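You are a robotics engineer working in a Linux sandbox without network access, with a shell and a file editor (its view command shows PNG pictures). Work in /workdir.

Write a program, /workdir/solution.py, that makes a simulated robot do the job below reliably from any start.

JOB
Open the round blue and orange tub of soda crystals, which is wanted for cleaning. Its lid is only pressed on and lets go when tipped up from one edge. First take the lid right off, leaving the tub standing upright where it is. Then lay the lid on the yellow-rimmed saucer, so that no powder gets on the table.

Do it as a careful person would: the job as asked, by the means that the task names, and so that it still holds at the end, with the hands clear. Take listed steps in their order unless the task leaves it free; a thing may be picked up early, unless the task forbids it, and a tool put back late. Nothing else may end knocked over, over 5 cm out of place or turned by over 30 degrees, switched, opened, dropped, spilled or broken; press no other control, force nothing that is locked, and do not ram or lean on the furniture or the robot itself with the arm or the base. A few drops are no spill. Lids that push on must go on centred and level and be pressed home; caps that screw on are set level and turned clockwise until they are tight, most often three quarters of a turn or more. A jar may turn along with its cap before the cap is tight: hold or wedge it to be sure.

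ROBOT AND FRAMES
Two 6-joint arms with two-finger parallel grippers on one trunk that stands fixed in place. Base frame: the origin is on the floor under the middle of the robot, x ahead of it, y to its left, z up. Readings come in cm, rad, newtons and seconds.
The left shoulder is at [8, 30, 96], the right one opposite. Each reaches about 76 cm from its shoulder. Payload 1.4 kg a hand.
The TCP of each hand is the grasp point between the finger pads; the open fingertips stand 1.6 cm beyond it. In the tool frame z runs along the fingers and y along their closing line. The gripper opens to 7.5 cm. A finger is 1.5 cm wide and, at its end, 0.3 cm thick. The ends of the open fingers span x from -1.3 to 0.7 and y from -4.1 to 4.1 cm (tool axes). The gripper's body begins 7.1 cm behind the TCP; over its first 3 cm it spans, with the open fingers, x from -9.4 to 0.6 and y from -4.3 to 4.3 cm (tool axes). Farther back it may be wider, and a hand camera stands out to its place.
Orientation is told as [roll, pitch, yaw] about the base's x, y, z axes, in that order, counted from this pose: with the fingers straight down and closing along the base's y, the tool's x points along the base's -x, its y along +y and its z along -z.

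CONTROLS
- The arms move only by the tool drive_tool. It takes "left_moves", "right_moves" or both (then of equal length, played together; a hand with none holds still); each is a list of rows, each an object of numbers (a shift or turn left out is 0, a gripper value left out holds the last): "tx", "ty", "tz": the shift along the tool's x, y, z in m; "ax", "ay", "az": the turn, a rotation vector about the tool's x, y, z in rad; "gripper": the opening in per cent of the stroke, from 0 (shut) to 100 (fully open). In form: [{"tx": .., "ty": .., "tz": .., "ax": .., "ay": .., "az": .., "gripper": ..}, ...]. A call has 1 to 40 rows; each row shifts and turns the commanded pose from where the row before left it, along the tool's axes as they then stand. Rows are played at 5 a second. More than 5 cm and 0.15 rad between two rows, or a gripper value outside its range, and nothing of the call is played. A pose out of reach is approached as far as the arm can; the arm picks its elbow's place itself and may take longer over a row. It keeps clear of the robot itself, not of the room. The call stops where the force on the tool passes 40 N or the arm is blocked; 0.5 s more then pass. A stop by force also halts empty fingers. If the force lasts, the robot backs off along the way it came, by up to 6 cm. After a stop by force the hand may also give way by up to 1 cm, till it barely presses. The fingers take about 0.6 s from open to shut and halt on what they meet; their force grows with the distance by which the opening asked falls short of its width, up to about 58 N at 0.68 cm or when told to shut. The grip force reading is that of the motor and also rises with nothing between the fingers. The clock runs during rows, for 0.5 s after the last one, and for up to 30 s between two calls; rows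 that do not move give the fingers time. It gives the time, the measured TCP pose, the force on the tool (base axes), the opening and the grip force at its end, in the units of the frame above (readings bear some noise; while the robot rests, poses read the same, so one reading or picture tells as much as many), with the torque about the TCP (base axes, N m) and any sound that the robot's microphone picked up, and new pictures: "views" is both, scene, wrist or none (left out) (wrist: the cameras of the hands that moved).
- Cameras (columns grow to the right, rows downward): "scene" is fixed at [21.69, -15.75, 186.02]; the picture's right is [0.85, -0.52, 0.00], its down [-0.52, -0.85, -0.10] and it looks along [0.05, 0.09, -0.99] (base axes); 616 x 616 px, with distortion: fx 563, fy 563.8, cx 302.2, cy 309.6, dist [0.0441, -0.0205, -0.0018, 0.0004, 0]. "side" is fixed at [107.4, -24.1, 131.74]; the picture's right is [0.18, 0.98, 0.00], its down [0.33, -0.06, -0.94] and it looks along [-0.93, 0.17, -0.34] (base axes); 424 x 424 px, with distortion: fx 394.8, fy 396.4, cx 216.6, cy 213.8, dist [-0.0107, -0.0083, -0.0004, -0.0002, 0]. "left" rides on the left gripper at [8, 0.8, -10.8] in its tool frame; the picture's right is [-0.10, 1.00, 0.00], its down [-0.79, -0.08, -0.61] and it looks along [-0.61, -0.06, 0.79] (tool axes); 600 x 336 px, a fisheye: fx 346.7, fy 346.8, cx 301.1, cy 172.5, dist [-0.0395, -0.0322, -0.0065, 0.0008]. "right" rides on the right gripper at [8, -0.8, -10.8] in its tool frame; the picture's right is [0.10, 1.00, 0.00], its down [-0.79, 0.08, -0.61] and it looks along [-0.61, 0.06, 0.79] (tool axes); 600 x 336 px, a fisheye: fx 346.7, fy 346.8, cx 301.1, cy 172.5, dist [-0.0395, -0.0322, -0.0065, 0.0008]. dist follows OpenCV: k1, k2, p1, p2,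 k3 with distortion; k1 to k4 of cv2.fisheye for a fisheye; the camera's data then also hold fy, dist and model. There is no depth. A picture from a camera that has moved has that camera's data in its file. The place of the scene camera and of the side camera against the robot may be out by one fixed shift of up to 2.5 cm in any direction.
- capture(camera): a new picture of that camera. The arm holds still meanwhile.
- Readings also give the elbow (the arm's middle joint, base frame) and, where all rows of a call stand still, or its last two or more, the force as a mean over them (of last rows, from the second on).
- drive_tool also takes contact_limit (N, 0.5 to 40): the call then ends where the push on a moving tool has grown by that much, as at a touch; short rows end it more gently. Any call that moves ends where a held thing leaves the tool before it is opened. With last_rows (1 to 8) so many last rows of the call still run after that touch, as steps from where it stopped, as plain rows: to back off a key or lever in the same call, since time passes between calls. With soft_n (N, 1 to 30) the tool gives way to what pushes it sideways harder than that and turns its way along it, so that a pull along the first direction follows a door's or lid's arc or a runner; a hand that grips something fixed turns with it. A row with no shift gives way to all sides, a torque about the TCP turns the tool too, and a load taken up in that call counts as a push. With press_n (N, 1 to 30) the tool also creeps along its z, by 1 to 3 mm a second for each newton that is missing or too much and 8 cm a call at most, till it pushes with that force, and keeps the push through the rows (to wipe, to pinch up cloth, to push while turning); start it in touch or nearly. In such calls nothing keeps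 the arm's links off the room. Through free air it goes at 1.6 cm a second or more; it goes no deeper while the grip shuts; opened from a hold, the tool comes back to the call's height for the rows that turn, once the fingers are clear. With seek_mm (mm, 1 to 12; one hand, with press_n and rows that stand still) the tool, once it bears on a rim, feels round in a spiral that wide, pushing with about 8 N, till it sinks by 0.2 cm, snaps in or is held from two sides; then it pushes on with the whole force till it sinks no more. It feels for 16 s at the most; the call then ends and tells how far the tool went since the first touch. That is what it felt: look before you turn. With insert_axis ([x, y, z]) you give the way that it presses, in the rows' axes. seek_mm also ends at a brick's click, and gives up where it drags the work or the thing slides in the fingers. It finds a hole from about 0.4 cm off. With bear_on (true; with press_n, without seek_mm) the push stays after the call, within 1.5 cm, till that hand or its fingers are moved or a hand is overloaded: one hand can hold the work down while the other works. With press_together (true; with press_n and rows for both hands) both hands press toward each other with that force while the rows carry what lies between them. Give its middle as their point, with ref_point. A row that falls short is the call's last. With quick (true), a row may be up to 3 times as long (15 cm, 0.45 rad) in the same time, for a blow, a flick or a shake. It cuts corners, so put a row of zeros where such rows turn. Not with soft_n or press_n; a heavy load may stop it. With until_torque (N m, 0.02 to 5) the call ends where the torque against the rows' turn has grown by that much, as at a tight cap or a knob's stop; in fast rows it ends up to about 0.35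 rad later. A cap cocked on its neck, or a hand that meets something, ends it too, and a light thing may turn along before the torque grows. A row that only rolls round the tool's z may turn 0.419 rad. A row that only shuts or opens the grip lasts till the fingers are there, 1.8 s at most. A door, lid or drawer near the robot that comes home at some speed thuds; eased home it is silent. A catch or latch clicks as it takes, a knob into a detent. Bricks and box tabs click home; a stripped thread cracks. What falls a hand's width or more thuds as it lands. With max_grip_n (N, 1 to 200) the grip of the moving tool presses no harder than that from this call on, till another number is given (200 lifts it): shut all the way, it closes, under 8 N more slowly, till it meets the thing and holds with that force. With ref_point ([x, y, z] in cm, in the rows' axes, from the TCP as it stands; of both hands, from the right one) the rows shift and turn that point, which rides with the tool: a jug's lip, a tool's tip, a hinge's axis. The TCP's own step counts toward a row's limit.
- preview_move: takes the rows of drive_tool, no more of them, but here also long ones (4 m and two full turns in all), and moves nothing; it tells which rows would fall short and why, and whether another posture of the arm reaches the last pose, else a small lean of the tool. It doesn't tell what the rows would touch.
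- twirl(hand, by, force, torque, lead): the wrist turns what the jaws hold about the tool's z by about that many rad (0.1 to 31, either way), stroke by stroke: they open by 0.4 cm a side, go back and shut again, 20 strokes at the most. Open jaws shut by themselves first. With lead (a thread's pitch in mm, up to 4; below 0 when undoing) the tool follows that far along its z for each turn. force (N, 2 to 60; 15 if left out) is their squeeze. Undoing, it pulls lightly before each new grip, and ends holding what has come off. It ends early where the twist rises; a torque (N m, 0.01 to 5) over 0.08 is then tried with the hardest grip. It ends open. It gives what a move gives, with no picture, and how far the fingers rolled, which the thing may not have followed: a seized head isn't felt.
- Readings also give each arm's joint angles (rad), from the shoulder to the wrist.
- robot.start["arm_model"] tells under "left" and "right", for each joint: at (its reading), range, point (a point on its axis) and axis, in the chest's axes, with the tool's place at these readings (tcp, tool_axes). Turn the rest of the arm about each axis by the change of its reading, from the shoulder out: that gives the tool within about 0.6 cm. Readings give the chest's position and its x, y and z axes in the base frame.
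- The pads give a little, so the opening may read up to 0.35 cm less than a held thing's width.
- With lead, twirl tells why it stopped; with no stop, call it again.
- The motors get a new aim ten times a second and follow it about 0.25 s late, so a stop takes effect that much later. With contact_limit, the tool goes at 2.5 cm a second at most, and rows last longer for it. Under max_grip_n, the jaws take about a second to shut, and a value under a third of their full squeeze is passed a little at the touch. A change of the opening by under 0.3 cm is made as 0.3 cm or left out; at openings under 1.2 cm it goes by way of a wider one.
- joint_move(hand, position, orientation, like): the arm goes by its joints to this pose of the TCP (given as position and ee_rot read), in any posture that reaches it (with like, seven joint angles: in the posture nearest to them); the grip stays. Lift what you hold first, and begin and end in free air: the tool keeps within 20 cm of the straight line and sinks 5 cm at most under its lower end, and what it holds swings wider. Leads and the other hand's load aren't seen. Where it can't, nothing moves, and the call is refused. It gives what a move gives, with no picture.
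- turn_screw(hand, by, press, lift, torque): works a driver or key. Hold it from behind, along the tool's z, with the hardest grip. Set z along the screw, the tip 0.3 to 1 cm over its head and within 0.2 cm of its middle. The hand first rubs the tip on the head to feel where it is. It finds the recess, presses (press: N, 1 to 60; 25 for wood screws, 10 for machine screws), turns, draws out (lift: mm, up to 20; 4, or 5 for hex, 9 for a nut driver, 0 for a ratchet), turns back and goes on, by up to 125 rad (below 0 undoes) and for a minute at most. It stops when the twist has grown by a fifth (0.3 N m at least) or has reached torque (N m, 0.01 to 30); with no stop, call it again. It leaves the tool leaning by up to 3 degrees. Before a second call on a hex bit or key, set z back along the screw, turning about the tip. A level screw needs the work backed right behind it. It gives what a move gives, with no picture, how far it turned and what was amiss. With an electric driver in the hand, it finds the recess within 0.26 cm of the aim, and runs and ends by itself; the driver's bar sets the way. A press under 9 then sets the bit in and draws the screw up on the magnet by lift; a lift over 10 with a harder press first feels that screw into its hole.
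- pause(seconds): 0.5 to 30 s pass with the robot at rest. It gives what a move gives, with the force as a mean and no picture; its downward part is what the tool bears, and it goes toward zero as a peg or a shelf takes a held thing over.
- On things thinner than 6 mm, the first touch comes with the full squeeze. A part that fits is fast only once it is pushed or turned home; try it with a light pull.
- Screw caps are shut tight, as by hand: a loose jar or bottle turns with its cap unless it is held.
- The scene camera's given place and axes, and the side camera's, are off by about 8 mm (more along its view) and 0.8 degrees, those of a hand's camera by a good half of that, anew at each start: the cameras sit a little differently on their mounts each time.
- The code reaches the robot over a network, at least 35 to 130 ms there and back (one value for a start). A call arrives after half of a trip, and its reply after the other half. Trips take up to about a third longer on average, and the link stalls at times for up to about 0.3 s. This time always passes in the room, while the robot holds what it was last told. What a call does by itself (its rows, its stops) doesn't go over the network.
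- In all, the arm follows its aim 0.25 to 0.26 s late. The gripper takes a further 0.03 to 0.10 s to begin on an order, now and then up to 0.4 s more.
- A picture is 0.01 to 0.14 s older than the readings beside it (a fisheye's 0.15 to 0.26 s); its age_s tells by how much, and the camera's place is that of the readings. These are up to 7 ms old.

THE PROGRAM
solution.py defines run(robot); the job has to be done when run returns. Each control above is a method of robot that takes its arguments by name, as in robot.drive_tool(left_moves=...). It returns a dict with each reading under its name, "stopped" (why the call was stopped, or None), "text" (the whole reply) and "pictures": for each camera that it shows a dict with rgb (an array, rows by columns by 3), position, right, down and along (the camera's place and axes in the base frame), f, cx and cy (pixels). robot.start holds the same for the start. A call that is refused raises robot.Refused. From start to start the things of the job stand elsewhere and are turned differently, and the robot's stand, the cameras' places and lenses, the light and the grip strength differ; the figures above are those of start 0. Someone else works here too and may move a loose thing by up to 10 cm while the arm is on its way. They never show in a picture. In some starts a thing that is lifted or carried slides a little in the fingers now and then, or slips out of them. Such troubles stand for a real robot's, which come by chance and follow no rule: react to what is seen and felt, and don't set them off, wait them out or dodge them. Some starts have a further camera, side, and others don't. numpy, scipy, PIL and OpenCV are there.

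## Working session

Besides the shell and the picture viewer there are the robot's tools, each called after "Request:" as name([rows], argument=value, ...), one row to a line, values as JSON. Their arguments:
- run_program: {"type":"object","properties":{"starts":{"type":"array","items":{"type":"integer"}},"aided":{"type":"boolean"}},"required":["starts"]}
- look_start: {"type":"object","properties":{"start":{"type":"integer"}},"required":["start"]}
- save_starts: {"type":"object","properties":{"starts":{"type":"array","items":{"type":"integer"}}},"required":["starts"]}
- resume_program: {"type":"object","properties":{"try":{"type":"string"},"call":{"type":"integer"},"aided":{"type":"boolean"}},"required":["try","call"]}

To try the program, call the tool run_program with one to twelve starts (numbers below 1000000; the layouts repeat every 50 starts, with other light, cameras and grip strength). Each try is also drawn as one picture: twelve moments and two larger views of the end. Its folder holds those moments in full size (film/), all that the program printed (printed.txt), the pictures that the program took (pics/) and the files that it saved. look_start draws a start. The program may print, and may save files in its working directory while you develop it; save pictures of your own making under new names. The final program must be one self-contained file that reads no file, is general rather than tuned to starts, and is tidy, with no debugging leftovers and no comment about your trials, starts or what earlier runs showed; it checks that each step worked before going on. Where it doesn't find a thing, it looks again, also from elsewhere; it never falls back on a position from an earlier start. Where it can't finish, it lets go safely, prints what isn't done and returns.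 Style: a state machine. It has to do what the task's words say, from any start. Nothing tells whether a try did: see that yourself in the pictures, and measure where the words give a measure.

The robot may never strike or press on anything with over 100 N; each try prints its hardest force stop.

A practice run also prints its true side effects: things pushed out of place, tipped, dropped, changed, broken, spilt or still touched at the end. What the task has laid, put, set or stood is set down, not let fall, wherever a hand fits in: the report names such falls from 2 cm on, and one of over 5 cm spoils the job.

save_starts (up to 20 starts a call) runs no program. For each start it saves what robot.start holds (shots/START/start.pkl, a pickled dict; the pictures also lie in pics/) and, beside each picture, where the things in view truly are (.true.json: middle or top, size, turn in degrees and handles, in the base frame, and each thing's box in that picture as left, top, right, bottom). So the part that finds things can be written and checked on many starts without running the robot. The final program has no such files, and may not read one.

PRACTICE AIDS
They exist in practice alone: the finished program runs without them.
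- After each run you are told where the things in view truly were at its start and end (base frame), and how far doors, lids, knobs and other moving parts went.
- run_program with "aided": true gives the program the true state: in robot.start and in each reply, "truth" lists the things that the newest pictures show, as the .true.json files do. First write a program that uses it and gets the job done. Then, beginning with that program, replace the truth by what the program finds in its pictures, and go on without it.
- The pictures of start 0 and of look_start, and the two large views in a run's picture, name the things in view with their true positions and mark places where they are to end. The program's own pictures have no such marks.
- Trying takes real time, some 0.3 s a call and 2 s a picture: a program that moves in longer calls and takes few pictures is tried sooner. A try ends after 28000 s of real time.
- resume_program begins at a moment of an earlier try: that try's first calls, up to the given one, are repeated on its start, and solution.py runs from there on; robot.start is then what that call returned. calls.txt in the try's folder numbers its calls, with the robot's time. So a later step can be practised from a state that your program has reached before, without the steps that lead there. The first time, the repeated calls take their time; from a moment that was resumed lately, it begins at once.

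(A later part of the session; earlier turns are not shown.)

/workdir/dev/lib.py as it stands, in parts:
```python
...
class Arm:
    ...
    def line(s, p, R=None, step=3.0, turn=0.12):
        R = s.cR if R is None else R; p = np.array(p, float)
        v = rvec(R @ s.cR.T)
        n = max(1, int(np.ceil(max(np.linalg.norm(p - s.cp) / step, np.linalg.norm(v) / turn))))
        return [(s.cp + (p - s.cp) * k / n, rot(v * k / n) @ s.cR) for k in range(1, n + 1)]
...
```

```bash
cd /workdir && cat dev/lib.py && cat dev/e9.py && cat dev/t4.py && cat mont.py
```

```text
import numpy as np, cv2, pickle
from scipy.spatial.transform import Rotation as Rot
from scipy.optimize import least_squares
np.set_printoptions(precision=2, suppress=True, linewidth=160)
R0 = np.diag([-1.0, 1.0, -1.0])
UP = np.array([0, 0, 1.0])
def rot(v): return cv2.Rodrigues(np.asarray(v, float))[0]
def rvec(R): return Rot.from_matrix(R).as_rotvec()
def rpy2R(e): return Rot.from_euler('xyz', e).as_matrix() @ R0
def R2rpy(R): return Rot.from_matrix(R @ R0.T).as_euler('xyz')
def unit(v): v = np.asarray(v, float); return v / np.linalg.norm(v)
J = [0, 1, 3, 4, 5, 6]
class Kin:
    def __init__(s, start, hand):
        m = start['arm_model'][hand]
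        c = np.array(start['chest position']); A = np.array(start['chest axes']).T
        s.at = np.array(m['at'])[J]
        s.ax = np.array([unit(A @ np.array(m['axis'][j])) for j in J])
        s.pt = np.array([c + A @ np.array(m['point'][j]) for j in J])
        s.lo, s.hi = np.array(m['range'])[J].T
        s.p = c + A @ np.array(m['tcp'])
        s.R = Rot.from_matrix(A @ np.array(m['tool_axes']).T).as_matrix()
    def fk(s, q, full=False):
        R = np.eye(3); t = np.zeros(3); P = []; Ax = []
        for i in range(6):
            P.append(R @ s.pt[i] + t); Ax.append(R @ s.ax[i])
            r = rot(s.ax[i] * (q[i] - s.at[i]))
            t = t + R @ (s.pt[i] - r @ s.pt[i]); R = R @ r
        if full: return R @ s.p + t, R @ s.R, np.array(P), np.array(Ax)
        return R @ s.p + t, R @ s.R
    def ik(s, p, R, q0, n=40):
        q = np.array(q0, float)
        for _ in range(n):
            a, B, P, Ax = s.fk(q, True)
            e = np.r_[(p - a) / 25, cv2.Rodrigues(R @ B.T)[0].ravel()]
            if np.abs(e).max() < 2e-4: return q
            Jm = np.vstack([np.cross(Ax, a - P).T / 25, Ax.T])
            d = np.linalg.solve(Jm.T @ Jm + 1e-3 * np.eye(6), Jm.T @ e)
            q = np.clip(q + d * min(1, 0.5 / np.abs(d).max()), s.lo, s.hi)
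        return None
def side_R(az, pitch, sgn):
    """fingers point along azimuth az, pitched down; tool y up (sgn=1) or down"""
    z = np.array([np.cos(az) * np.cos(pitch), np.sin(az) * np.cos(pitch), -np.sin(pitch)])
    y = sgn * unit(UP - z * z[2])
    return np.column_stack([np.cross(y, z), y, z])
def project(cam, P):
    P = np.atleast_2d(P) - cam['position']
    x, y, z = P @ cam['right'], P @ cam['down'], P @ cam['along']
    d = cam['dist']
    if cam['model'] == 'fisheye':
        r = np.hypot(x, y) + 1e-9; t = np.arctan2(r, z); t2 = t * t
        k = t * (1 + t2 * (d[0] + t2 * (d[1] + t2 * (d[2] + t2 * d[3])))) / r
        u, v = x * k, y * k
    else:
        x, y = x / z, y / z; r2 = x * x + y * y
        k = 1 + r2 * (d[0] + r2 * (d[1] + r2 * d[4]))
        u = x * k + 2 * d[2] * x * y + d[3] * (r2 + 2 * x * x)
        v = y * k + d[2] * (r2 + 2 * y * y) + 2 * d[3] * x * y
    return np.column_stack([cam['f'] * u + cam['cx'], cam['fy'] * v + cam['cy']])
def rays(cam, uv):
    uv = np.asarray(uv, float).reshape(-1, 1, 2)
    K = np.array([[cam['f'], 0, cam['cx']], [0, cam['fy'], cam['cy']], [0, 0, 1]])
    d = np.array(cam['dist'], float)
    n = (cv2.fisheye.undistortPoints(uv, K, d) if cam['model'] == 'fisheye' else cv2.undistortPoints(uv, K, d)).reshape(-1, 2)
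    r = n[:, :1] * cam['right'] + n[:, 1:] * cam['down'] + cam['along']
    return r / np.linalg.norm(r, axis=1, keepdims=True)
class Arm:
    def __init__(s, robot, hand):
        s.robot, s.hand = robot, hand
        s.kin = Kin(robot.start, hand)
        s.read(robot.start); s.cp, s.cR = s.p.copy(), s.R.copy()
    def read(s, r):
        h = s.hand; s.r = r
        s.p = np.array(r[h + '_position']); s.R = rpy2R(r[h + '_ee_rot'])
        s.q = np.array(r[h + '_joint angles'])[J]
        s.F = np.array(r[h + '_wrist_force']); s.T = np.array(r[h + '_torque'])
        s.w = r[h + '_width']; s.gf = r[h + '_grip_force']
    def show(s, tag=''):
        print(f"{tag:10s} t={s.r['time_s']:.1f} {s.hand[0]} p", s.p, 'err', s.p - s.cp, 'rerr', np.degrees(rvec(s.R @ s.cR.T)), 'F', s.F, 'T', s.T, 'w', s.w, 'gf', s.gf, s.r['stopped'] or '', [l for l in s.r['text'].split('\n') if 'sound' in l.lower()] or '')
    def rows(s, poses, grip=None):
        out = []; p, R = s.cp, s.cR
        for a, B in poses:
            t = R.T @ (a - p) / 100; v = rvec(R.T @ B)
            row = dict(zip(('tx', 'ty', 'tz', 'ax', 'ay', 'az'), map(float, np.r_[t, v])))
            if grip is not None: row['gripper'] = float(grip)
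            out.append(row); p, R = a, B
        return out
    def line(s, p, R=None, step=3.0, turn=0.12):
        R = s.cR if R is None else R; p = np.array(p, float)
        v = rvec(R @ s.cR.T)
        n = max(1, int(np.ceil(max(np.linalg.norm(p - s.cp) / step, np.linalg.norm(v) / turn))))
        return [(s.cp + (p - s.cp) * k / n, rot(v * k / n) @ s.cR) for k in range(1, n + 1)]
    def play(s, poses, grip=None, views=None, **kw):
        for k in range(0, len(poses), 40):
            part = poses[k:k + 40]
            a = dict(kw); a[s.hand + '_moves'] = s.rows(part, grip)
            if views and k + 40 >= len(poses): a['views'] = views
            r = s.robot.drive_tool(**a); s.read(r); s.cp, s.cR = part[-1]
            if r['stopped']:
                s.cp, s.cR = s.p.copy(), s.R.copy(); break
        return r
    def go(s, p, R=None, step=3.0, turn=0.12, **kw): return s.play(s.line(p, R, step, turn), **kw)
    def grip(s, g, n=1, **kw): return s.play([(s.cp, s.cR)] * n, grip=g, **kw)
    def jgo(s, p, R, q0=None, **kw):
        q1 = s.kin.ik(np.array(p, float), R, s.q if q0 is None else q0)
        qa = s.kin.ik(s.cp, s.cR, s.q)
        if qa is None: qa = s.q
        n = 2
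        while True:
            P = [s.kin.fk(qa + (q1 - qa) * k / n) for k in range(n + 1)]
            if all(np.linalg.norm(a[0] - b[0]) < 4 and np.linalg.norm(rvec(a[1] @ b[1].T)) < 0.13 for a, b in zip(P, P[1:])): break
            n += 2
        return s.play(P[1:], **kw)
def truth(r):
    t = r['truth']
    if isinstance(t, dict): t = t.get('things', t)
    return {x['name']: x for x in t}
def save(name, r):
    pickle.dump(r, open(name + '.pkl', 'wb'))
def st(r, tag=''):
    T = truth(r)
    print('   ', tag, *[f"{k[:4]} {T[k]['centre']} tilt {T[k]['tilt']} yaw {T[k]['yaw']}" for k in ('soda crystals tub', 'lid') if k in T])
def turn_about(p, R, piv, axis, ang):
    r = rot(axis * ang); return piv + r @ (p - piv), r @ R
def down_R(az, pitch):
    z = np.array([np.cos(az) * np.cos(pitch), np.sin(az) * np.cos(pitch), -np.sin(pitch)])
    y = np.array([-np.sin(az), np.cos(az), 0])
    return np.column_stack([np.cross(y, z), y, z])
TIP = np.array([0.1, 0, 1.3])
def place(A, pt, R, **kw):
    for k in range(2):
        d = pt - R @ TIP
        if k: d = A.cp + d - A.p
        r = A.go(d, R, step=1.5, **(kw if k else {a: b for a, b in kw.items() if a != 'views'}))
    return r
KP = np.array([80, 80, 80, 15, 15, 15.0])
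def load_q(A, q, F, T=np.zeros(3), pt=TIP):
    a, B, P, Ax = A.kin.fk(q, True)
    Jm = np.vstack([np.cross(Ax, a + B @ pt - P).T / 100, Ax.T])
    return q + Jm.T @ np.r_[F, T] / KP
def qpath(A, q1, step=1.0):
    qa = A.kin.ik(A.cp, A.cR, A.q); n = 1
    while True:
        P = [A.kin.fk(qa + (q1 - qa) * k / n) for k in range(n + 1)]
        if all(np.linalg.norm(a[0] - b[0]) < step and np.linalg.norm(rvec(a[1] @ b[1].T)) < 0.1 for a, b in zip(P, P[1:])): return P[1:]
        n += 1
def push(A, q, F, step=1.0, still=3, **kw):
    P = qpath(A, load_q(A, q, F), step)
    return A.play(P + [P[-1]] * still, **kw)
def mf(r, h): return np.array(r.get(h + '_mean force', r[h + '_wrist_force']))
def both(L, Rr, ql, qr, n, **kw):
    out = {}; ends = []
    for A, q1 in ((L, ql), (Rr, qr)):
        qa = A.kin.ik(A.cp, A.cR, A.q); P = [A.kin.fk(qa + (q1 - qa) * k / n) for k in range(1, n + 1)]
        out[A.hand + '_moves'] = A.rows(P); ends.append(P[-1])
    r = L.robot.drive_tool(**out, **kw)
    for A, e in zip((L, Rr), ends):
        A.read(r); A.cp, A.cR = (A.p.copy(), A.R.copy()) if r['stopped'] else e
    return r
def run(robot):
    T = truth(robot.start); lid = np.array(T['lid']['centre'])
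    L, Rr = Arm(robot, 'left'), Arm(robot, 'right')
    for a in (L, Rr):
        r = a.jgo(*a.kin.fk([a.q[0], 0.0, 1.5, 1.0, 1.57, 0]))
    az = np.radians(-85); R = side_R(az, np.radians(-3), 1)
    u = np.array([np.cos(az), np.sin(az), 0]); u0 = u
    r = L.jgo(lid - u * 15 + [0, 0, 8], R, q0=[0.48, 0.45, 1.96, -0.56, 0.67, -1.8], views='wrist'); save('a', r)
    cam = r['pictures']['left']; f = fit_lid(cam, coarse_lid(cam, lid + 0.5 * UP), widths=(8, 5, 3, 3)); print(f)
    c = f['c']; n = f['n']; u = unit(u - n * (u @ n)); lat = np.cross(u, n)
    R = rot(np.cross(UP, n)) @ R
    pt = c - 2.7 * n - u * 5.4
    r = place(L, pt - u * 2, R, grip=13)
    r = L.go(L.cp + u * 2.4, step=0.5, views='both'); L.show('in'); st(r); print(L.q)
    lid = np.array(truth(r)['lid']['centre'])
    RR = side_R(np.radians(62), np.radians(5), 1); pr = lid - 2.0 * UP + u0 * 5.4
    r = Rr.jgo(pr + u0 * 4 + 8 * UP - RR @ TIP, RR, q0=[-0.09, 0.32, 2.12, -0.47, 0.46, 1.21], grip=0)
    r = place(Rr, pr + u0 * 2, RR)
    r = Rr.go(Rr.cp - u0 * 2.3, step=0.5, views='both'); Rr.show('in'); st(r); L.read(r)
    ql, qr = L.q.copy(), Rr.q.copy()
    r = both(L, Rr, load_q(L, ql, Q * u0), load_q(Rr, qr, -Q * u0), 5, views='both'); L.show('sq'); Rr.show('sq'); st(r)
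    robot.capture(camera='side')
    for g in range(18, 50, 5):
        r = L.grip(g, 2, views='wrist'); L.show('open%d' % g); st(r)
        if r['stopped']: break
    robot.capture(camera='side')
Q = 22
for f in ('a_head','b_vis'): exec(open(f'src/{f}.py').read())
import pickle,json,time
np.set_printoptions(precision=1,suppress=True)
for i in range(36):
    s=pickle.load(open(f'shots/{i}/start.pkl','rb'))
    t={x['name']:x for x in json.load(open(f'shots/{i}/pics/000_scene.true.json'))['things']}
    t0=time.time(); P=Picture(s['pictures']['scene']); D=find_discs(P,95.0)
    o=[]
    for d in D:
        a=d.placed(5.9)-t['lid']['centre']-0.5*UP; b=d.placed(7)-t['saucer']['centre']-1.0*UP
        k,e=('L',a) if np.linalg.norm(a)<np.linalg.norm(b) else ('S',b)
        if np.linalg.norm(e[:2])>5: k='?'
        o.append(f'{k} sc {d.score:.2f} band {d.band:4.0f} {e}')
    print(i,' | '.join(sorted(o)))
print(time.time()-t0)
import sys,cv2,numpy as np
out=sys.argv[1]; nc=int(sys.argv[2]); W=int(sys.argv[3])
ims=[]
for f in sys.argv[4:]:
    crop=None
    if ':' in f: f,c=f.split(':'); crop=[int(x) for x in c.split(',')]
    im=cv2.imread(f)
    if crop: im=im[crop[1]:crop[3],crop[0]:crop[2]]
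    im=cv2.resize(im,(W,int(W*im.shape[0]/im.shape[1])),interpolation=cv2.INTER_CUBIC if W>im.shape[1] else cv2.INTER_AREA)
    cv2.putText(im,f.split('/')[-1][:-4],(5,15),0,0.5,(0,255,0),1); ims.append(im)
rows=[]
for k in range(0,len(ims),nc):
    r=ims[k:k+nc]; H=max(i.shape[0] for i in r)
    r=np.hstack([np.pad(i,((0,H-i.shape[0]),(0,0),(0,0))) for i in r]); rows.append(np.pad(r,((0,0),(0,nc*W-r.shape[1]),(0,0))))
cv2.imwrite(out,np.vstack(rows))
```

```bash
cd /workdir && ls runs/014_start7 runs/014_start7/pics && cat runs/014_start7/printed.txt && nproc && python3 -c "
import json;print(json.dumps(json.load(open('shots/0/pics/000_scene.true.json')))[:3000])"
```

```text
runs/014_start7:
a.pkl
calls.txt
film
film.png
pics
printed.txt
solution.py

runs/014_start7/pics:
000_left.json
000_left.png
000_right.json
000_right.png
000_scene.json
000_scene.png
000_side.json
000_side.png
003_left.json
003_left.png
007_left.json
007_left.png
007_scene.json
007_scene.png
012_right.json
012_right.png
012_scene.json
012_scene.png
013_left.json
013_left.png
013_right.json
013_right.png
013_scene.json
013_scene.png
014_side.json
014_side.png
015_left.json
015_left.png
016_left.json
016_left.png
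017_left.json
017_left.png
018_left.json
018_left.png
019_left.json
019_left.png
020_left.json
020_left.png
022_left.json
022_left.png
023_side.json
023_side.png
{'c': array([ 51.45, -11.55, 100.  ]), 'n': array([-0.03,  0.03,  1.  ]), 'good': 107, 'of': 134, 'med': 0.5702453051950932, 'label': np.float64(4.94917138464569)}
in         t=14.6 l p [51.07 -5.01 97.17] err [0.07 0.58 0.4 ] rerr [-0.03 -0.29  0.39] F [-3.1  4.4  2.3] T [-0.02 -0.01 -0.06] w 0.99 gf 0.0  
     soda [51.4, -11.5, 94.0] tilt 0 yaw 81.0 lid [51.4, -11.5, 99.2] tilt 0 yaw 81.0
[ 0.45  0.8   1.93 -1.32  0.55 -1.46]
in         t=22.7 r p [ 51.53 -18.57  96.96] err [ 0.28 -0.78  0.33] rerr [-0.1  -0.6  -0.48] F [ 1.9 -2.5  1.2] T [0.02 0.07 0.08] w 0.0 gf 38.5  
     soda [51.4, -11.6, 94.0] tilt 0 yaw 81.0 lid [51.4, -11.6, 99.2] tilt 0 yaw 81.0
sq         t=24.4 l p [50.68 -5.57 97.25] err [ 4.65  4.91 -0.08] rerr [-0.71 -0.41  9.57] F [-2.4 18.9  2.1] T [ 0.12  0.05 -0.06] w 0.99 gf 0.1  
sq         t=24.4 r p [ 51.37 -18.08  96.99] err [ 3.51 -5.38  0.02] rerr [ -1.24  -1.55 -11.89] F [  3.5 -19.8  -1.8] T [ 0.04  0.09 -0.03] w 0.0 gf 38.4  
     soda [51.4, -11.6, 94.0] tilt 0 yaw 82.0 lid [51.4, -11.6, 99.2] tilt 0 yaw 82.0
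open18     t=25.4 l p [50.66 -5.55 97.42] err [4.63 4.93 0.09] rerr [-0.71 -0.81  9.57] F [-1.2 20.2  1.8] T [ 0.17  0.1  -0.14] w 1.36 gf 0.0  
     soda [51.4, -11.6, 94.0] tilt 0 yaw 82.0 lid [51.4, -11.6, 99.2] tilt 0 yaw 82.0
open23     t=26.4 l p [50.62 -5.56 97.57] err [4.59 4.92 0.24] rerr [-0.89 -0.99  9.56] F [-1.1 19.8  0.3] T [ 0.23  0.08 -0.18] w 1.75 gf 0.1  
     soda [51.5, -11.6, 94.0] tilt 0 yaw 82.0 lid [51.5, -11.6, 99.2] tilt 0 yaw 82.0
open28     t=27.3 l p [50.61 -5.57 97.73] err [4.58 4.91 0.4 ] rerr [-1.12 -1.39  9.54] F [-0.3 19.8 -0.1] T [ 0.25  0.11 -0.07] w 2.12 gf 0.1  
     soda [51.5, -11.6, 94.0] tilt 0 yaw 83.0 lid [51.5, -11.6, 99.2] tilt 0 yaw 83.0
open33     t=28.3 l p [50.56 -5.57 97.85] err [4.53 4.91 0.52] rerr [-1.18 -1.67  9.54] F [-0.3 18.8  0.4] T [ 0.08  0.08 -0.08] w 2.44 gf 0.1  
     soda [51.5, -11.6, 94.0] tilt 0 yaw 83.0 lid [51.5, -11.6, 99.2] tilt 0 yaw 83.0
open38     t=29.3 l p [50.55 -5.56 97.87] err [4.52 4.92 0.54] rerr [-1.18 -1.79  9.54] F [-0.8 19.6  0.1] T [ 0.26  0.05 -0.08] w 2.81 gf 0.0  
     soda [51.5, -11.6, 94.0] tilt 0 yaw 83.0 lid [51.5, -11.7, 99.4] tilt 1 yaw 84.0
open43     t=30.4 l p [50.55 -5.57 98.07] err [4.52 4.91 0.74] rerr [-1.41 -2.19  9.52] F [-0.5 18.9  1.2] T [ 0.34  0.09 -0.06] w 3.17 gf 0.1  
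     soda [51.5, -11.7, 94.0] tilt 0 yaw 83.0 lid [51.5, -11.7, 99.5] tilt 4 yaw 84.0
open48     t=31.4 l p [50.52 -5.52 98.2 ] err [4.49 4.96 0.87] rerr [-1.69 -2.41  9.5 ] F [-0.4 19.1  0.2] T [ 0.36  0.04 -0.01] w 3.56 gf 0.0  
     soda [51.5, -11.7, 94.0] tilt 0 yaw 83.0 lid [51.5, -11.6, 99.7] tilt 6 yaw 85.0
2
{"time_s": 0.0, "things": [{"name": "soda crystals tub", "centre": [42.8, -0.7, 94.0], "size": [11.0, 11.0, 10.7], "yaw": -33.0, "tilt": 0, "foot_top_z": [88.6, 99.3], "box": [331, 226, 382, 255]}, {"name": "lid", "centre": [42.8, -0.7, 99.2], "size": [11.8, 11.8, 1.0], "yaw": -33.0, "tilt": 0, "foot_top_z": [98.7, 99.7], "box": [328, 172, 406, 249]}, {"name": "saucer", "centre": [39.6, 17.7, 89.5], "size": [14.0, 14.0, 1.9], "yaw": 117.0, "tilt": 0, "foot_top_z": [88.6, 90.5], "box": [246, 102, 328, 183]}, {"name": "monitor power button", "centre": [40.8, -76.6, 103.6], "handles": [[40.8, -76.4, 103.7]], "moves": "slides", "axis": [0.21, -0.98, -0.07], "now": -0.0, "shut_open": [0.0, 0.2]}, {"name": "round stool seat", "centre": [9.0, -51.0, 64.3], "handles": [[-5.6, -56.3, 65.0]], "moves": "turns", "axis": [0.0, 0.0, 1.0], "pivot": [9.0, -51.0, 60.0], "now": -0.0, "shut_open": [-1350.0, 4050.0], "box": [302, 464, 419, 609]}, {"name": "ramekin", "centre": [65.0, -31.8, 90.9], "size": [8.4, 8.4, 4.5], "yaw": -90.0, "tilt": 0, "foot_top_z": [88.6, 93.1], "box": [548, 288, 613, 341]}]}
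```

View /workdir/start0/pics/000_scene.png

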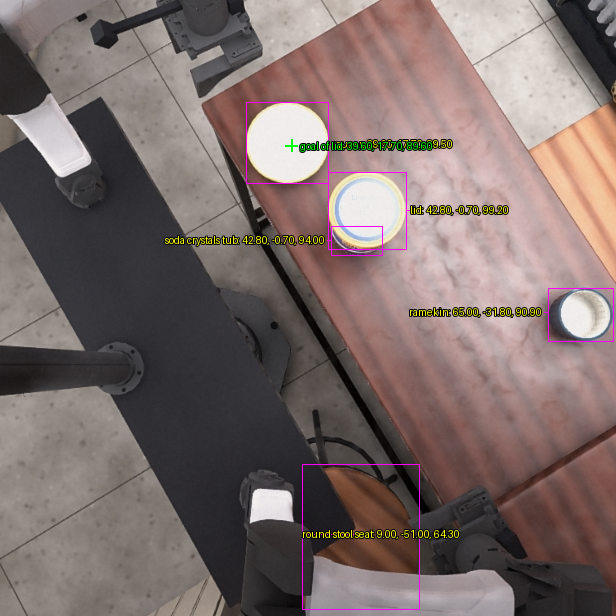

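```bash
cd /workdir && python3 mont.py v/a.png 3 600 runs/014_start7/pics/003_left.png runs/014_start7/pics/007_left.png runs/014_start7/pics/012_right.png runs/014_start7/pics/013_scene.png runs/014_start7/pics/023_side.png runs/014_start7/pics/022_left.png && cat tab.py && python3 tab.py
```

```text
import json,pickle,sys,glob,os
import numpy as np
for i in sorted(int(os.path.basename(p)) for p in glob.glob('shots/*')):
    t=json.load(open(f'shots/{i}/pics/000_scene.true.json'))['things']
    s=pickle.load(open(f'shots/{i}/start.pkl','rb'))
    d={x['name']:x for x in t}
    a=d['soda crystals tub'];l=d['lid'];c=d['saucer']
    print(i,'tub',a['centre'],a['size'],a['yaw'],a['foot_top_z'],'lid',l['size'],l['foot_top_z'],'sau',c['centre'],c['size'],'side' in s['pictures'],[ (k,d[k]['centre']) for k in d if k not in('soda crystals tub','lid','saucer')], s['left_position'],s['right_position'])
0 tub [42.8, -0.7, 94.0] [11.0, 11.0, 10.7] -33.0 [88.6, 99.3] lid [11.8, 11.8, 1.0] [98.7, 99.7] sau [39.6, 17.7, 89.5] [14.0, 14.0, 1.9] True [('monitor power button', [40.8, -76.6, 103.6]), ('round stool seat', [9.0, -51.0, 64.3]), ('ramekin', [65.0, -31.8, 90.9])] [30.6, 29.91, 103.35] [23.84, -46.47, 103.51]
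1 tub [47.8, -18.1, 94.0] [11.0, 11.0, 10.7] 87.0 [88.6, 99.3] lid [11.8, 11.8, 1.0] [98.7, 99.7] sau [40.7, 16.2, 89.5] [14.0, 14.0, 1.9] True [('ramekin', [53.0, -42.0, 90.9]), ('monitor power button', [40.8, -81.6, 103.6]), ('round stool seat', [9.0, -56.0, 64.3])] [30.59, 30.22, 103.28] [24.57, -47.01, 103.37]
2 tub [67.5, -23.2, 94.0] [11.0, 11.0, 10.7] -27.0 [88.6, 99.3] lid [11.8, 11.8, 1.0] [98.7, 99.7] sau [58.6, -0.1, 89.5] [14.0, 14.0, 1.9] True [('round stool seat', [14.0, -61.0, 64.3])] [39.95, 29.98, 88.57] [30.62, -29.98, 88.41]
3 tub [68.9, -20.8, 94.0] [11.0, 11.0, 10.7] -126.0 [88.6, 99.3] lid [11.8, 11.8, 1.0] [98.7, 99.7] sau [64.4, -1.7, 89.5] [14.0, 14.0, 1.9] True [('round stool seat', [14.0, -61.0, 64.3])] [39.63, 30.01, 88.5] [30.3, -30.01, 88.42]
4 tub [36.4, -20.1, 94.0] [11.0, 11.0, 10.7] 156.0 [88.6, 99.3] lid [11.8, 11.8, 1.0] [98.7, 99.7] sau [44.0, -3.9, 89.5] [14.0, 14.0, 1.9] True [('ramekin', [53.8, -42.0, 90.9]), ('monitor power button', [40.8, -81.6, 103.6]), ('round stool seat', [9.0, -56.0, 64.3])] [30.6, 29.97, 103.33] [23.67, -46.31, 103.46]
5 tub [46.1, -21.7, 94.0] [11.0, 11.0, 10.7] -121.0 [88.6, 99.3] lid [11.8, 11.8, 1.0] [98.7, 99.7] sau [53.1, 19.9, 89.5] [14.0, 14.0, 1.9] True [('monitor power button', [40.8, -76.6, 103.6]), ('ramekin', [57.7, -37.0, 90.9]), ('round stool seat', [9.0, -51.0, 64.3])] [30.6, 30.01, 103.33] [23.52, -46.25, 103.48]
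6 tub [67.5, 12.7, 94.0] [11.0, 11.0, 10.7] 80.0 [88.6, 99.3] lid [11.8, 11.8, 1.0] [98.7, 99.7] sau [67.7, -16.4, 89.5] [14.0, 14.0, 1.9] True [('patterned cushion', [45.0, 51.8, 81.5]), ('backed stool seat', [51.6, 45.3, 68.7])] [39.73, 29.69, 88.53] [39.68, -30.11, 88.46]
7 tub [51.2, -11.1, 94.0] [11.0, 11.0, 10.7] 83.0 [88.6, 99.3] lid [11.8, 11.8, 1.0] [98.7, 99.7] sau [48.0, 12.2, 89.5] [14.0, 14.0, 1.9] True [('ramekin', [66.3, -42.0, 90.9]), ('round stool seat', [14.0, -56.0, 64.3])] [30.69, 30.21, 88.53] [30.65, -29.81, 88.45]
8 tub [52.5, -17.9, 94.0] [11.0, 11.0, 10.7] -50.0 [88.6, 99.3] lid [11.8, 11.8, 1.0] [98.7, 99.7] sau [38.8, 21.9, 89.5] [14.0, 14.0, 1.9] True [('monitor power button', [40.8, -76.6, 103.6]), ('round stool seat', [9.0, -51.0, 64.3])] [30.77, 30.18, 103.29] [23.68, -46.25, 103.5]
9 tub [53.3, -12.0, 94.0] [11.0, 11.0, 10.7] 154.0 [88.6, 99.3] lid [11.8, 11.8, 1.0] [98.7, 99.7] sau [41.7, 7.6, 89.5] [14.0, 14.0, 1.9] True [('monitor power button', [40.8, -81.6, 103.6]), ('ramekin', [65.0, -45.7, 90.9]), ('round stool seat', [9.0, -56.0, 64.3])] [30.82, 30.1, 103.34] [23.68, -46.4, 103.48]
10 tub [61.1, -14.2, 94.0] [11.0, 11.0, 10.7] -15.0 [88.6, 99.3] lid [11.8, 11.8, 1.0] [98.7, 99.7] sau [43.6, 3.0, 89.5] [14.0, 14.0, 1.9] True [('monitor power button', [40.8, -86.6, 103.6]), ('ramekin', [65.0, -43.9, 90.9]), ('round stool seat', [9.0, -61.0, 64.3])] [30.53, 30.01, 103.33] [23.64, -46.25, 103.45]
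11 tub [64.7, -3.2, 94.0] [11.0, 11.0, 10.7] 8.0 [88.6, 99.3] lid [11.8, 11.8, 1.0] [98.7, 99.7] sau [60.7, 25.0, 89.5] [14.0, 14.0, 1.9] True [('monitor power button', [40.8, -76.6, 103.6]), ('round stool seat', [9.0, -51.0, 64.3])] [30.34, 30.19, 103.22] [23.8, -46.1, 103.4]
12 tub [49.5, -17.0, 94.0] [11.0, 11.0, 10.7] 157.0 [88.6, 99.3] lid [11.8, 11.8, 1.0] [98.7, 99.7] sau [40.5, 14.5, 89.5] [14.0, 14.0, 1.9] True [('monitor power button', [40.8, -76.6, 103.6]), ('round stool seat', [9.0, -51.0, 64.3]), ('ramekin', [65.0, -45.2, 90.9])] [30.62, 29.97, 103.32] [23.69, -46.44, 103.46]
13 tub [52.3, -12.6, 94.0] [11.0, 11.0, 10.7] -46.0 [88.6, 99.3] lid [11.8, 11.8, 1.0] [98.7, 99.7] sau [49.4, 11.9, 89.5] [14.0, 14.0, 1.9] True [('ramekin', [61.9, -37.0, 90.9]), ('round stool seat', [14.0, -51.0, 64.3])] [30.69, 29.99, 88.52] [30.52, -30.04, 88.41]
14 tub [59.7, -5.0, 94.0] [11.0, 11.0, 10.7] -139.0 [88.6, 99.3] lid [11.8, 11.8, 1.0] [98.7, 99.7] sau [43.5, 20.6, 89.5] [14.0, 14.0, 1.9] True [('monitor power button', [40.8, -81.6, 103.6]), ('round stool seat', [9.0, -56.0, 64.3]), ('ramekin', [65.0, -36.8, 90.9])] [30.59, 29.97, 103.31] [23.7, -46.28, 103.42]
15 tub [51.9, -14.4, 94.0] [11.0, 11.0, 10.7] -44.0 [88.6, 99.3] lid [11.8, 11.8, 1.0] [98.7, 99.7] sau [50.5, 18.7, 89.5] [14.0, 14.0, 1.9] True [('round stool seat', [14.0, -56.0, 64.3]), ('ramekin', [70.0, -33.5, 90.9])] [30.88, 30.18, 88.54] [30.63, -29.99, 88.46]
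16 tub [51.2, -13.6, 94.0] [11.0, 11.0, 10.7] 134.0 [88.6, 99.3] lid [11.8, 11.8, 1.0] [98.7, 99.7] sau [53.3, 18.4, 89.5] [14.0, 14.0, 1.9] True [('round stool seat', [19.0, -56.0, 64.3]), ('ramekin', [67.3, -42.0, 90.9])] [30.64, 30.06, 88.56] [30.81, -29.81, 88.5]
17 tub [61.3, -6.9, 94.0] [11.0, 11.0, 10.7] -46.0 [88.6, 99.3] lid [11.8, 11.8, 1.0] [98.7, 99.7] sau [38.9, 9.6, 89.5] [14.0, 14.0, 1.9] True [('monitor power button', [40.8, -86.6, 103.6]), ('ramekin', [65.0, -38.6, 90.9]), ('round stool seat', [9.0, -61.0, 64.3])] [30.58, 30.14, 103.34] [23.69, -46.23, 103.42]
18 tub [54.3, -4.6, 94.0] [11.0, 11.0, 10.7] -77.0 [88.6, 99.3] lid [11.8, 11.8, 1.0] [98.7, 99.7] sau [66.5, 24.0, 89.5] [14.0, 14.0, 1.9] True [('round stool seat', [14.0, -51.0, 64.3])] [30.7, 29.79, 88.53] [30.29, -30.15, 88.45]
19 tub [60.0, -8.4, 94.0] [11.0, 11.0, 10.7] 76.0 [88.6, 99.3] lid [11.8, 11.8, 1.0] [98.7, 99.7] sau [63.5, 20.3, 89.5] [14.0, 14.0, 1.9] True [('monitor power button', [40.8, -81.6, 103.6]), ('round stool seat', [9.0, -56.0, 64.3])] [30.61, 30.07, 103.27] [23.7, -46.26, 103.43]
20 tub [54.6, -16.8, 94.0] [11.0, 11.0, 10.7] 36.0 [88.6, 99.3] lid [11.8, 11.8, 1.0] [98.7, 99.7] sau [59.3, 23.1, 89.5] [14.0, 14.0, 1.9] True [('round stool seat', [14.0, -51.0, 64.3]), ('ramekin', [70.0, -31.4, 90.9])] [30.51, 30.25, 88.42] [30.62, -30.0, 88.41]
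21 tub [72.1, -10.9, 94.0] [11.0, 11.0, 10.7] -17.0 [88.6, 99.3] lid [11.8, 11.8, 1.0] [98.7, 99.7] sau [54.4, -0.5, 89.5] [14.0, 14.0, 1.9] True [('ramekin', [80.0, -40.4, 90.9]), ('round stool seat', [24.0, -61.0, 64.3])] [39.69, 29.98, 88.52] [39.82, -30.25, 88.42]
22 tub [45.8, -10.9, 94.0] [11.0, 11.0, 10.7] 82.0 [88.6, 99.3] lid [11.8, 11.8, 1.0] [98.7, 99.7] sau [54.1, 17.3, 89.5] [14.0, 14.0, 1.9] True [('round stool seat', [14.0, -56.0, 64.3]), ('ramekin', [70.0, -31.2, 90.9])] [30.53, 30.0, 88.65] [30.68, -29.98, 88.45]
23 tub [55.7, -9.3, 94.0] [11.0, 11.0, 10.7] -48.0 [88.6, 99.3] lid [11.8, 11.8, 1.0] [98.7, 99.7] sau [43.6, 16.7, 89.5] [14.0, 14.0, 1.9] True [('monitor power button', [40.8, -81.6, 103.6]), ('round stool seat', [9.0, -56.0, 64.3])] [30.64, 29.94, 103.3] [23.68, -46.25, 103.42]
24 tub [38.2, -17.1, 94.0] [11.0, 11.0, 10.7] 178.0 [88.6, 99.3] lid [11.8, 11.8, 1.0] [98.7, 99.7] sau [52.4, 11.8, 89.5] [14.0, 14.0, 1.9] True [('ramekin', [58.2, -42.0, 90.9]), ('monitor power button', [40.8, -81.6, 103.6]), ('round stool seat', [9.0, -56.0, 64.3])] [30.62, 30.03, 103.37] [23.81, -46.01, 103.37]
25 tub [59.9, -7.1, 94.0] [11.0, 11.0, 10.7] -91.0 [88.6, 99.3] lid [11.8, 11.8, 1.0] [98.7, 99.7] sau [62.6, 14.6, 89.5] [14.0, 14.0, 1.9] True [('ramekin', [65.0, -35.0, 90.9]), ('round stool seat', [9.0, -61.0, 64.3])] [30.57, 29.96, 103.31] [23.68, -46.34, 103.48]
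26 tub [62.7, -20.2, 94.0] [11.0, 11.0, 10.7] 173.0 [88.6, 99.3] lid [11.8, 11.8, 1.0] [98.7, 99.7] sau [54.2, 10.3, 89.5] [14.0, 14.0, 1.9] True [('round stool seat', [14.0, -41.0, 64.3]), ('ramekin', [70.0, -35.9, 90.9])] [30.48, 29.77, 88.68] [30.63, -30.03, 88.44]
27 tub [54.1, -11.2, 94.0] [11.0, 11.0, 10.7] -32.0 [88.6, 99.3] lid [11.8, 11.8, 1.0] [98.7, 99.7] sau [68.3, 6.6, 89.5] [14.0, 14.0, 1.9] True [('monitor power button', [40.8, -81.6, 103.6]), ('round stool seat', [9.0, -56.0, 64.3])] [30.69, 30.02, 102.99] [24.05, -46.67, 103.46]
28 tub [43.9, -15.5, 94.0] [11.0, 11.0, 10.7] -158.0 [88.6, 99.3] lid [11.8, 11.8, 1.0] [98.7, 99.7] sau [38.9, 5.6, 89.5] [14.0, 14.0, 1.9] True [('monitor power button', [40.8, -81.6, 103.6]), ('round stool seat', [9.0, -56.0, 64.3]), ('ramekin', [65.0, -47.2, 90.9])] [30.6, 30.01, 103.2] [23.63, -46.06, 103.37]
29 tub [57.7, -20.5, 94.0] [11.0, 11.0, 10.7] -35.0 [88.6, 99.3] lid [11.8, 11.8, 1.0] [98.7, 99.7] sau [68.7, 8.8, 89.5] [14.0, 14.0, 1.9] True [('ramekin', [70.0, -35.7, 90.9]), ('round stool seat', [14.0, -61.0, 64.3])] [39.8, 29.74, 88.55] [30.85, -29.98, 88.45]
30 tub [38.3, -19.8, 94.0] [11.0, 11.0, 10.7] -169.0 [88.6, 99.3] lid [11.8, 11.8, 1.0] [98.7, 99.7] sau [46.1, 6.4, 89.5] [14.0, 14.0, 1.9] True [('ramekin', [53.7, -42.0, 90.9]), ('monitor power button', [40.8, -81.6, 103.6]), ('round stool seat', [9.0, -56.0, 64.3])] [30.57, 29.86, 103.33] [23.51, -46.07, 103.41]
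31 tub [66.2, -12.2, 94.0] [11.0, 11.0, 10.7] -33.0 [88.6, 99.3] lid [11.8, 11.8, 1.0] [98.7, 99.7] sau [46.9, 16.2, 89.5] [14.0, 14.0, 1.9] True [('ramekin', [65.0, -39.9, 90.9]), ('monitor power button', [40.8, -86.6, 103.6]), ('round stool seat', [9.0, -61.0, 64.3])] [30.34, 29.91, 103.26] [23.74, -46.39, 103.46]
32 tub [53.7, -12.9, 94.0] [11.0, 11.0, 10.7] 88.0 [88.6, 99.3] lid [11.8, 11.8, 1.0] [98.7, 99.7] sau [62.3, 16.2, 89.5] [14.0, 14.0, 1.9] True [('round stool seat', [14.0, -41.0, 64.3]), ('ramekin', [70.0, -35.5, 90.9])] [30.5, 30.0, 88.8] [30.61, -30.0, 88.42]
33 tub [40.3, -11.7, 94.0] [11.0, 11.0, 10.7] 162.0 [88.6, 99.3] lid [11.8, 11.8, 1.0] [98.7, 99.7] sau [38.7, 10.9, 89.5] [14.0, 14.0, 1.9] True [('ramekin', [52.1, -42.0, 90.9]), ('monitor power button', [40.8, -81.6, 103.6]), ('round stool seat', [9.0, -56.0, 64.3])] [30.59, 30.26, 103.32] [23.66, -46.24, 103.39]
34 tub [49.8, 5.4, 94.0] [11.0, 11.0, 10.7] -89.0 [88.6, 99.3] lid [11.8, 11.8, 1.0] [98.7, 99.7] sau [52.9, 21.9, 89.5] [14.0, 14.0, 1.9] True [('round stool seat', [14.0, -56.0, 64.3]), ('ramekin', [70.0, -29.8, 90.9])] [30.55, 30.11, 88.39] [30.62, -30.02, 88.37]
35 tub [39.4, -16.4, 94.0] [11.0, 11.0, 10.7] 106.0 [88.6, 99.3] lid [11.8, 11.8, 1.0] [98.7, 99.7] sau [41.8, 15.5, 89.5] [14.0, 14.0, 1.9] True [('ramekin', [52.5, -47.0, 90.9]), ('monitor power button', [40.8, -86.6, 103.6]), ('round stool seat', [9.0, -61.0, 64.3])] [30.55, 30.03, 103.28] [23.68, -46.33, 103.43]
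```

View /workdir/v/a.png

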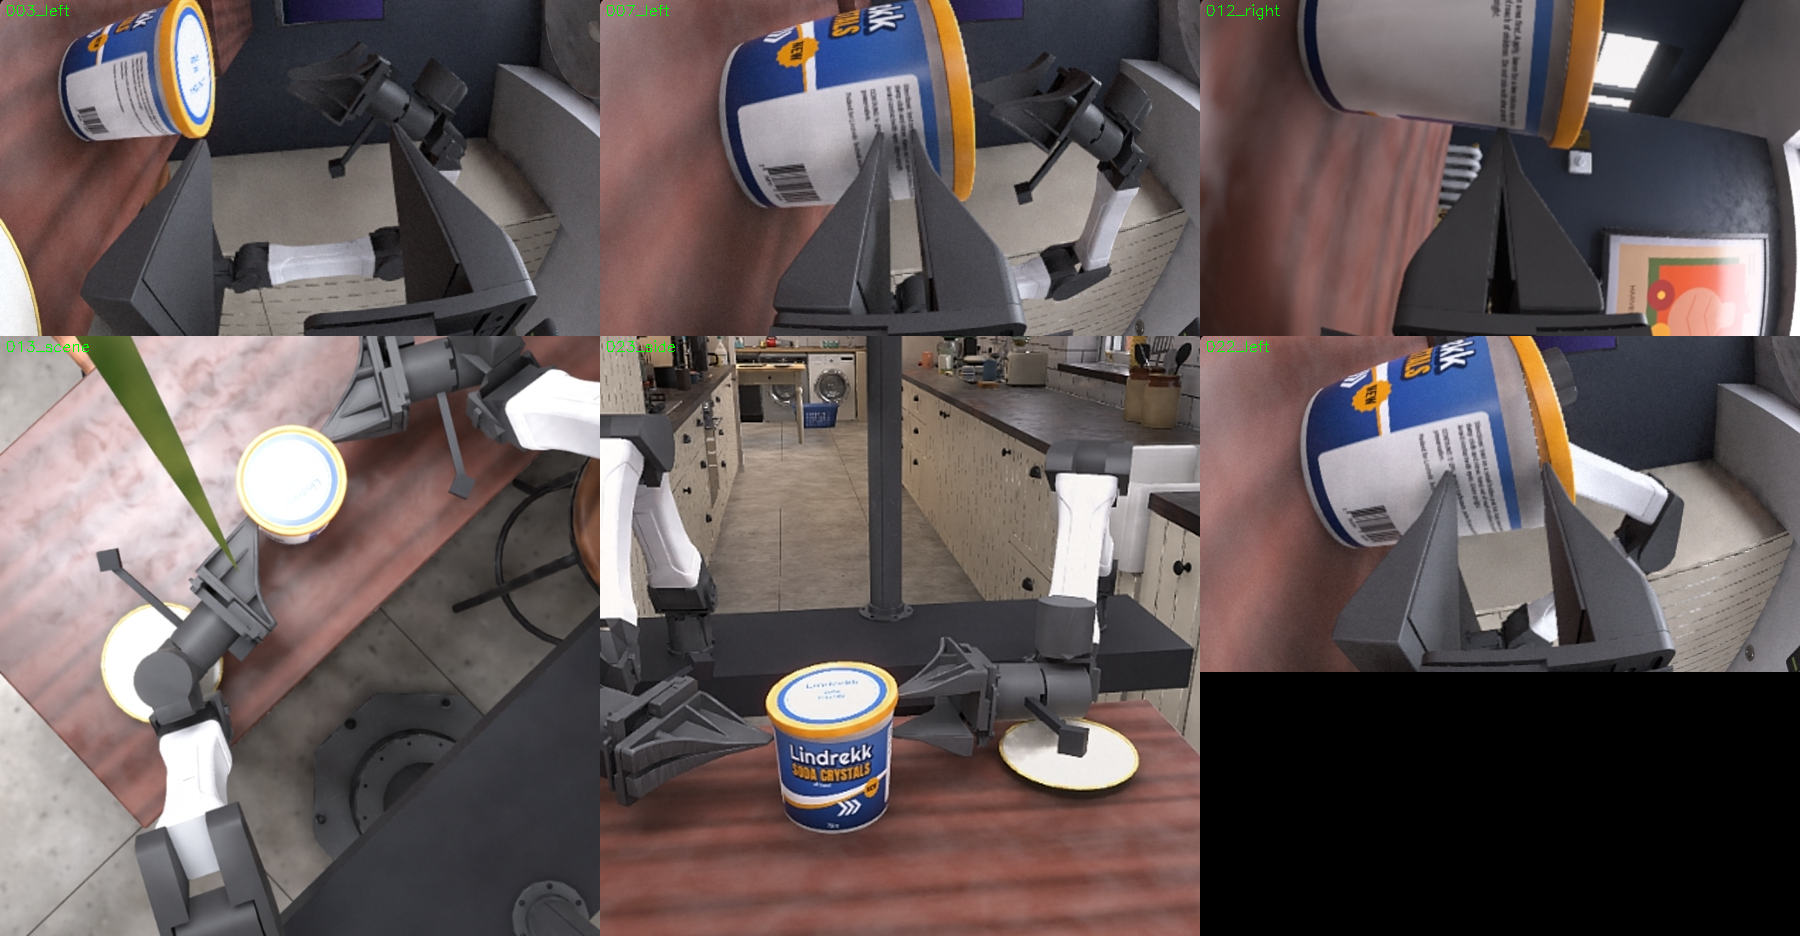

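```bash
cd /workdir && python3 - <<'E'
import pickle,cv2,numpy as np
s=pickle.load(open('shots/16/start.pkl','rb'))
for h in ('left','right'):
    c=s['pictures'][h]; print({k:v for k,v in c.items() if k!='rgb'})
print(s['arm_model']['left']); print(s['arm_model']['right'])
im=s['pictures']['left']['rgb'][:,:,::-1].astype(np.float32)
im=(255*(im/255)**0.6).astype(np.uint8)
im=cv2.resize(im[100:,60:560],None,fx=3.6,fy=3.6,interpolation=cv2.INTER_CUBIC)
for x in range(60,560,20):
    cv2.line(im,(int((x-60+.5)*3.6),0),(int((x-60+.5)*3.6),10),(0,255,0)); cv2.putText(im,str(x),(int((x-60)*3.6)-12,24),0,0.4,(0,0,255))
for y in range(100,336,20):
    cv2.line(im,(0,int((y-100+.5)*3.6)),(10,int((y-100+.5)*3.6)),(0,255,0)); cv2.putText(im,str(y),(12,int((y-100)*3.6)+5),0,0.4,(0,0,255))
cv2.imwrite('v/a.png',im)
import scipy; print(scipy.__version__, cv2.__version__)
E
```

```text
{'position': array([22.61, 30.91, 99.29]), 'right': array([ 0.0977,  0.9952, -0.0059]), 'down': array([ 0.7852, -0.0734,  0.615 ]), 'along': array([ 0.6116, -0.0647, -0.7886]), 'f': 346.7, 'cx': 301.1, 'cy': 172.5, 'fy': 346.8, 'dist': array([-0.0395, -0.0322, -0.0065,  0.0008]), 'model': 'fisheye', 'age_s': 0.212}
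{'position': array([ 22.75, -30.67,  99.27]), 'right': array([-0.1066,  0.9943,  0.0061]), 'down': array([0.7794, 0.0798, 0.6213]), 'along': array([ 0.6173,  0.071 , -0.7835]), 'f': 346.7, 'cx': 301.1, 'cy': 172.5, 'fy': 346.8, 'dist': array([-0.0395, -0.0322, -0.0065,  0.0008]), 'model': 'fisheye', 'age_s': 0.221}
{'at': [-0.00646, 0.13666, 0.0, 2.06246, 0.93916, 1.56364, -0.00628], 'range': [[-2.58309, 3.01942], [-1.53589, 2.05949], [0.0, 0.0], [0.03491, 3.05433], [-1.53589, 1.53589], [0.03491, 3.10669], [-2.05949, 2.05949]], 'point': [[6.0, 30.0, -4.09], [8.0, 30.01, 0.0], [8.0, 30.01, 0.0], [11.6, 30.03, 26.15], [34.95, 30.19, 16.61], [38.92, 30.21, 9.22], [34.98, 30.16, 5.68]], 'axis': [[0.0, 0.0, -1.0], [-0.0065, 1.0, 0.0], [0.0, 0.0, 0.0], [-0.0065, 1.0, 0.0], [-0.0065, 1.0, 0.0], [1.0, 0.0065, 0.0033], [-0.0034, 0.0071, 1.0]], 'slides': [False, False, False, False, False, False, False], 'tcp': [30.63, 30.07, -7.44], 'tool_axes': [[-1.0, -0.0002, -0.0034], [-0.0002, 1.0, -0.0071], [0.0034, -0.0071, -1.0]]}
{'at': [0.00419, 0.13718, 0.0, 2.06368, 0.92956, 1.56399, -0.00524], 'range': [[-2.58309, 3.01942], [-1.53589, 2.05949], [0.0, 0.0], [0.03491, 3.05433], [-1.53589, 1.53589], [0.03491, 3.10669], [-2.05949, 2.05949]], 'point': [[6.0, -30.0, -4.09], [8.0, -29.99, 0.0], [8.0, -29.99, 0.0], [11.61, -29.97, 26.15], [34.94, -29.88, 16.56], [38.97, -29.86, 9.21], [35.06, -29.85, 5.64]], 'axis': [[0.0, 0.0, 1.0], [-0.0042, 1.0, 0.0], [0.0, 0.0, 0.0], [-0.0042, 1.0, 0.0], [-0.0042, 1.0, 0.0], [-0.9999, -0.0042, -0.0112], [0.0112, 0.0069, -0.9999]], 'slides': [False, False, False, False, False, False, False], 'tcp': [30.81, -29.81, -7.51], 'tool_axes': [[-0.9999, -0.0094, -0.0113], [-0.0095, 0.9999, 0.0068], [0.0112, 0.0069, -0.9999]]}
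1.16.1 4.12.0
```

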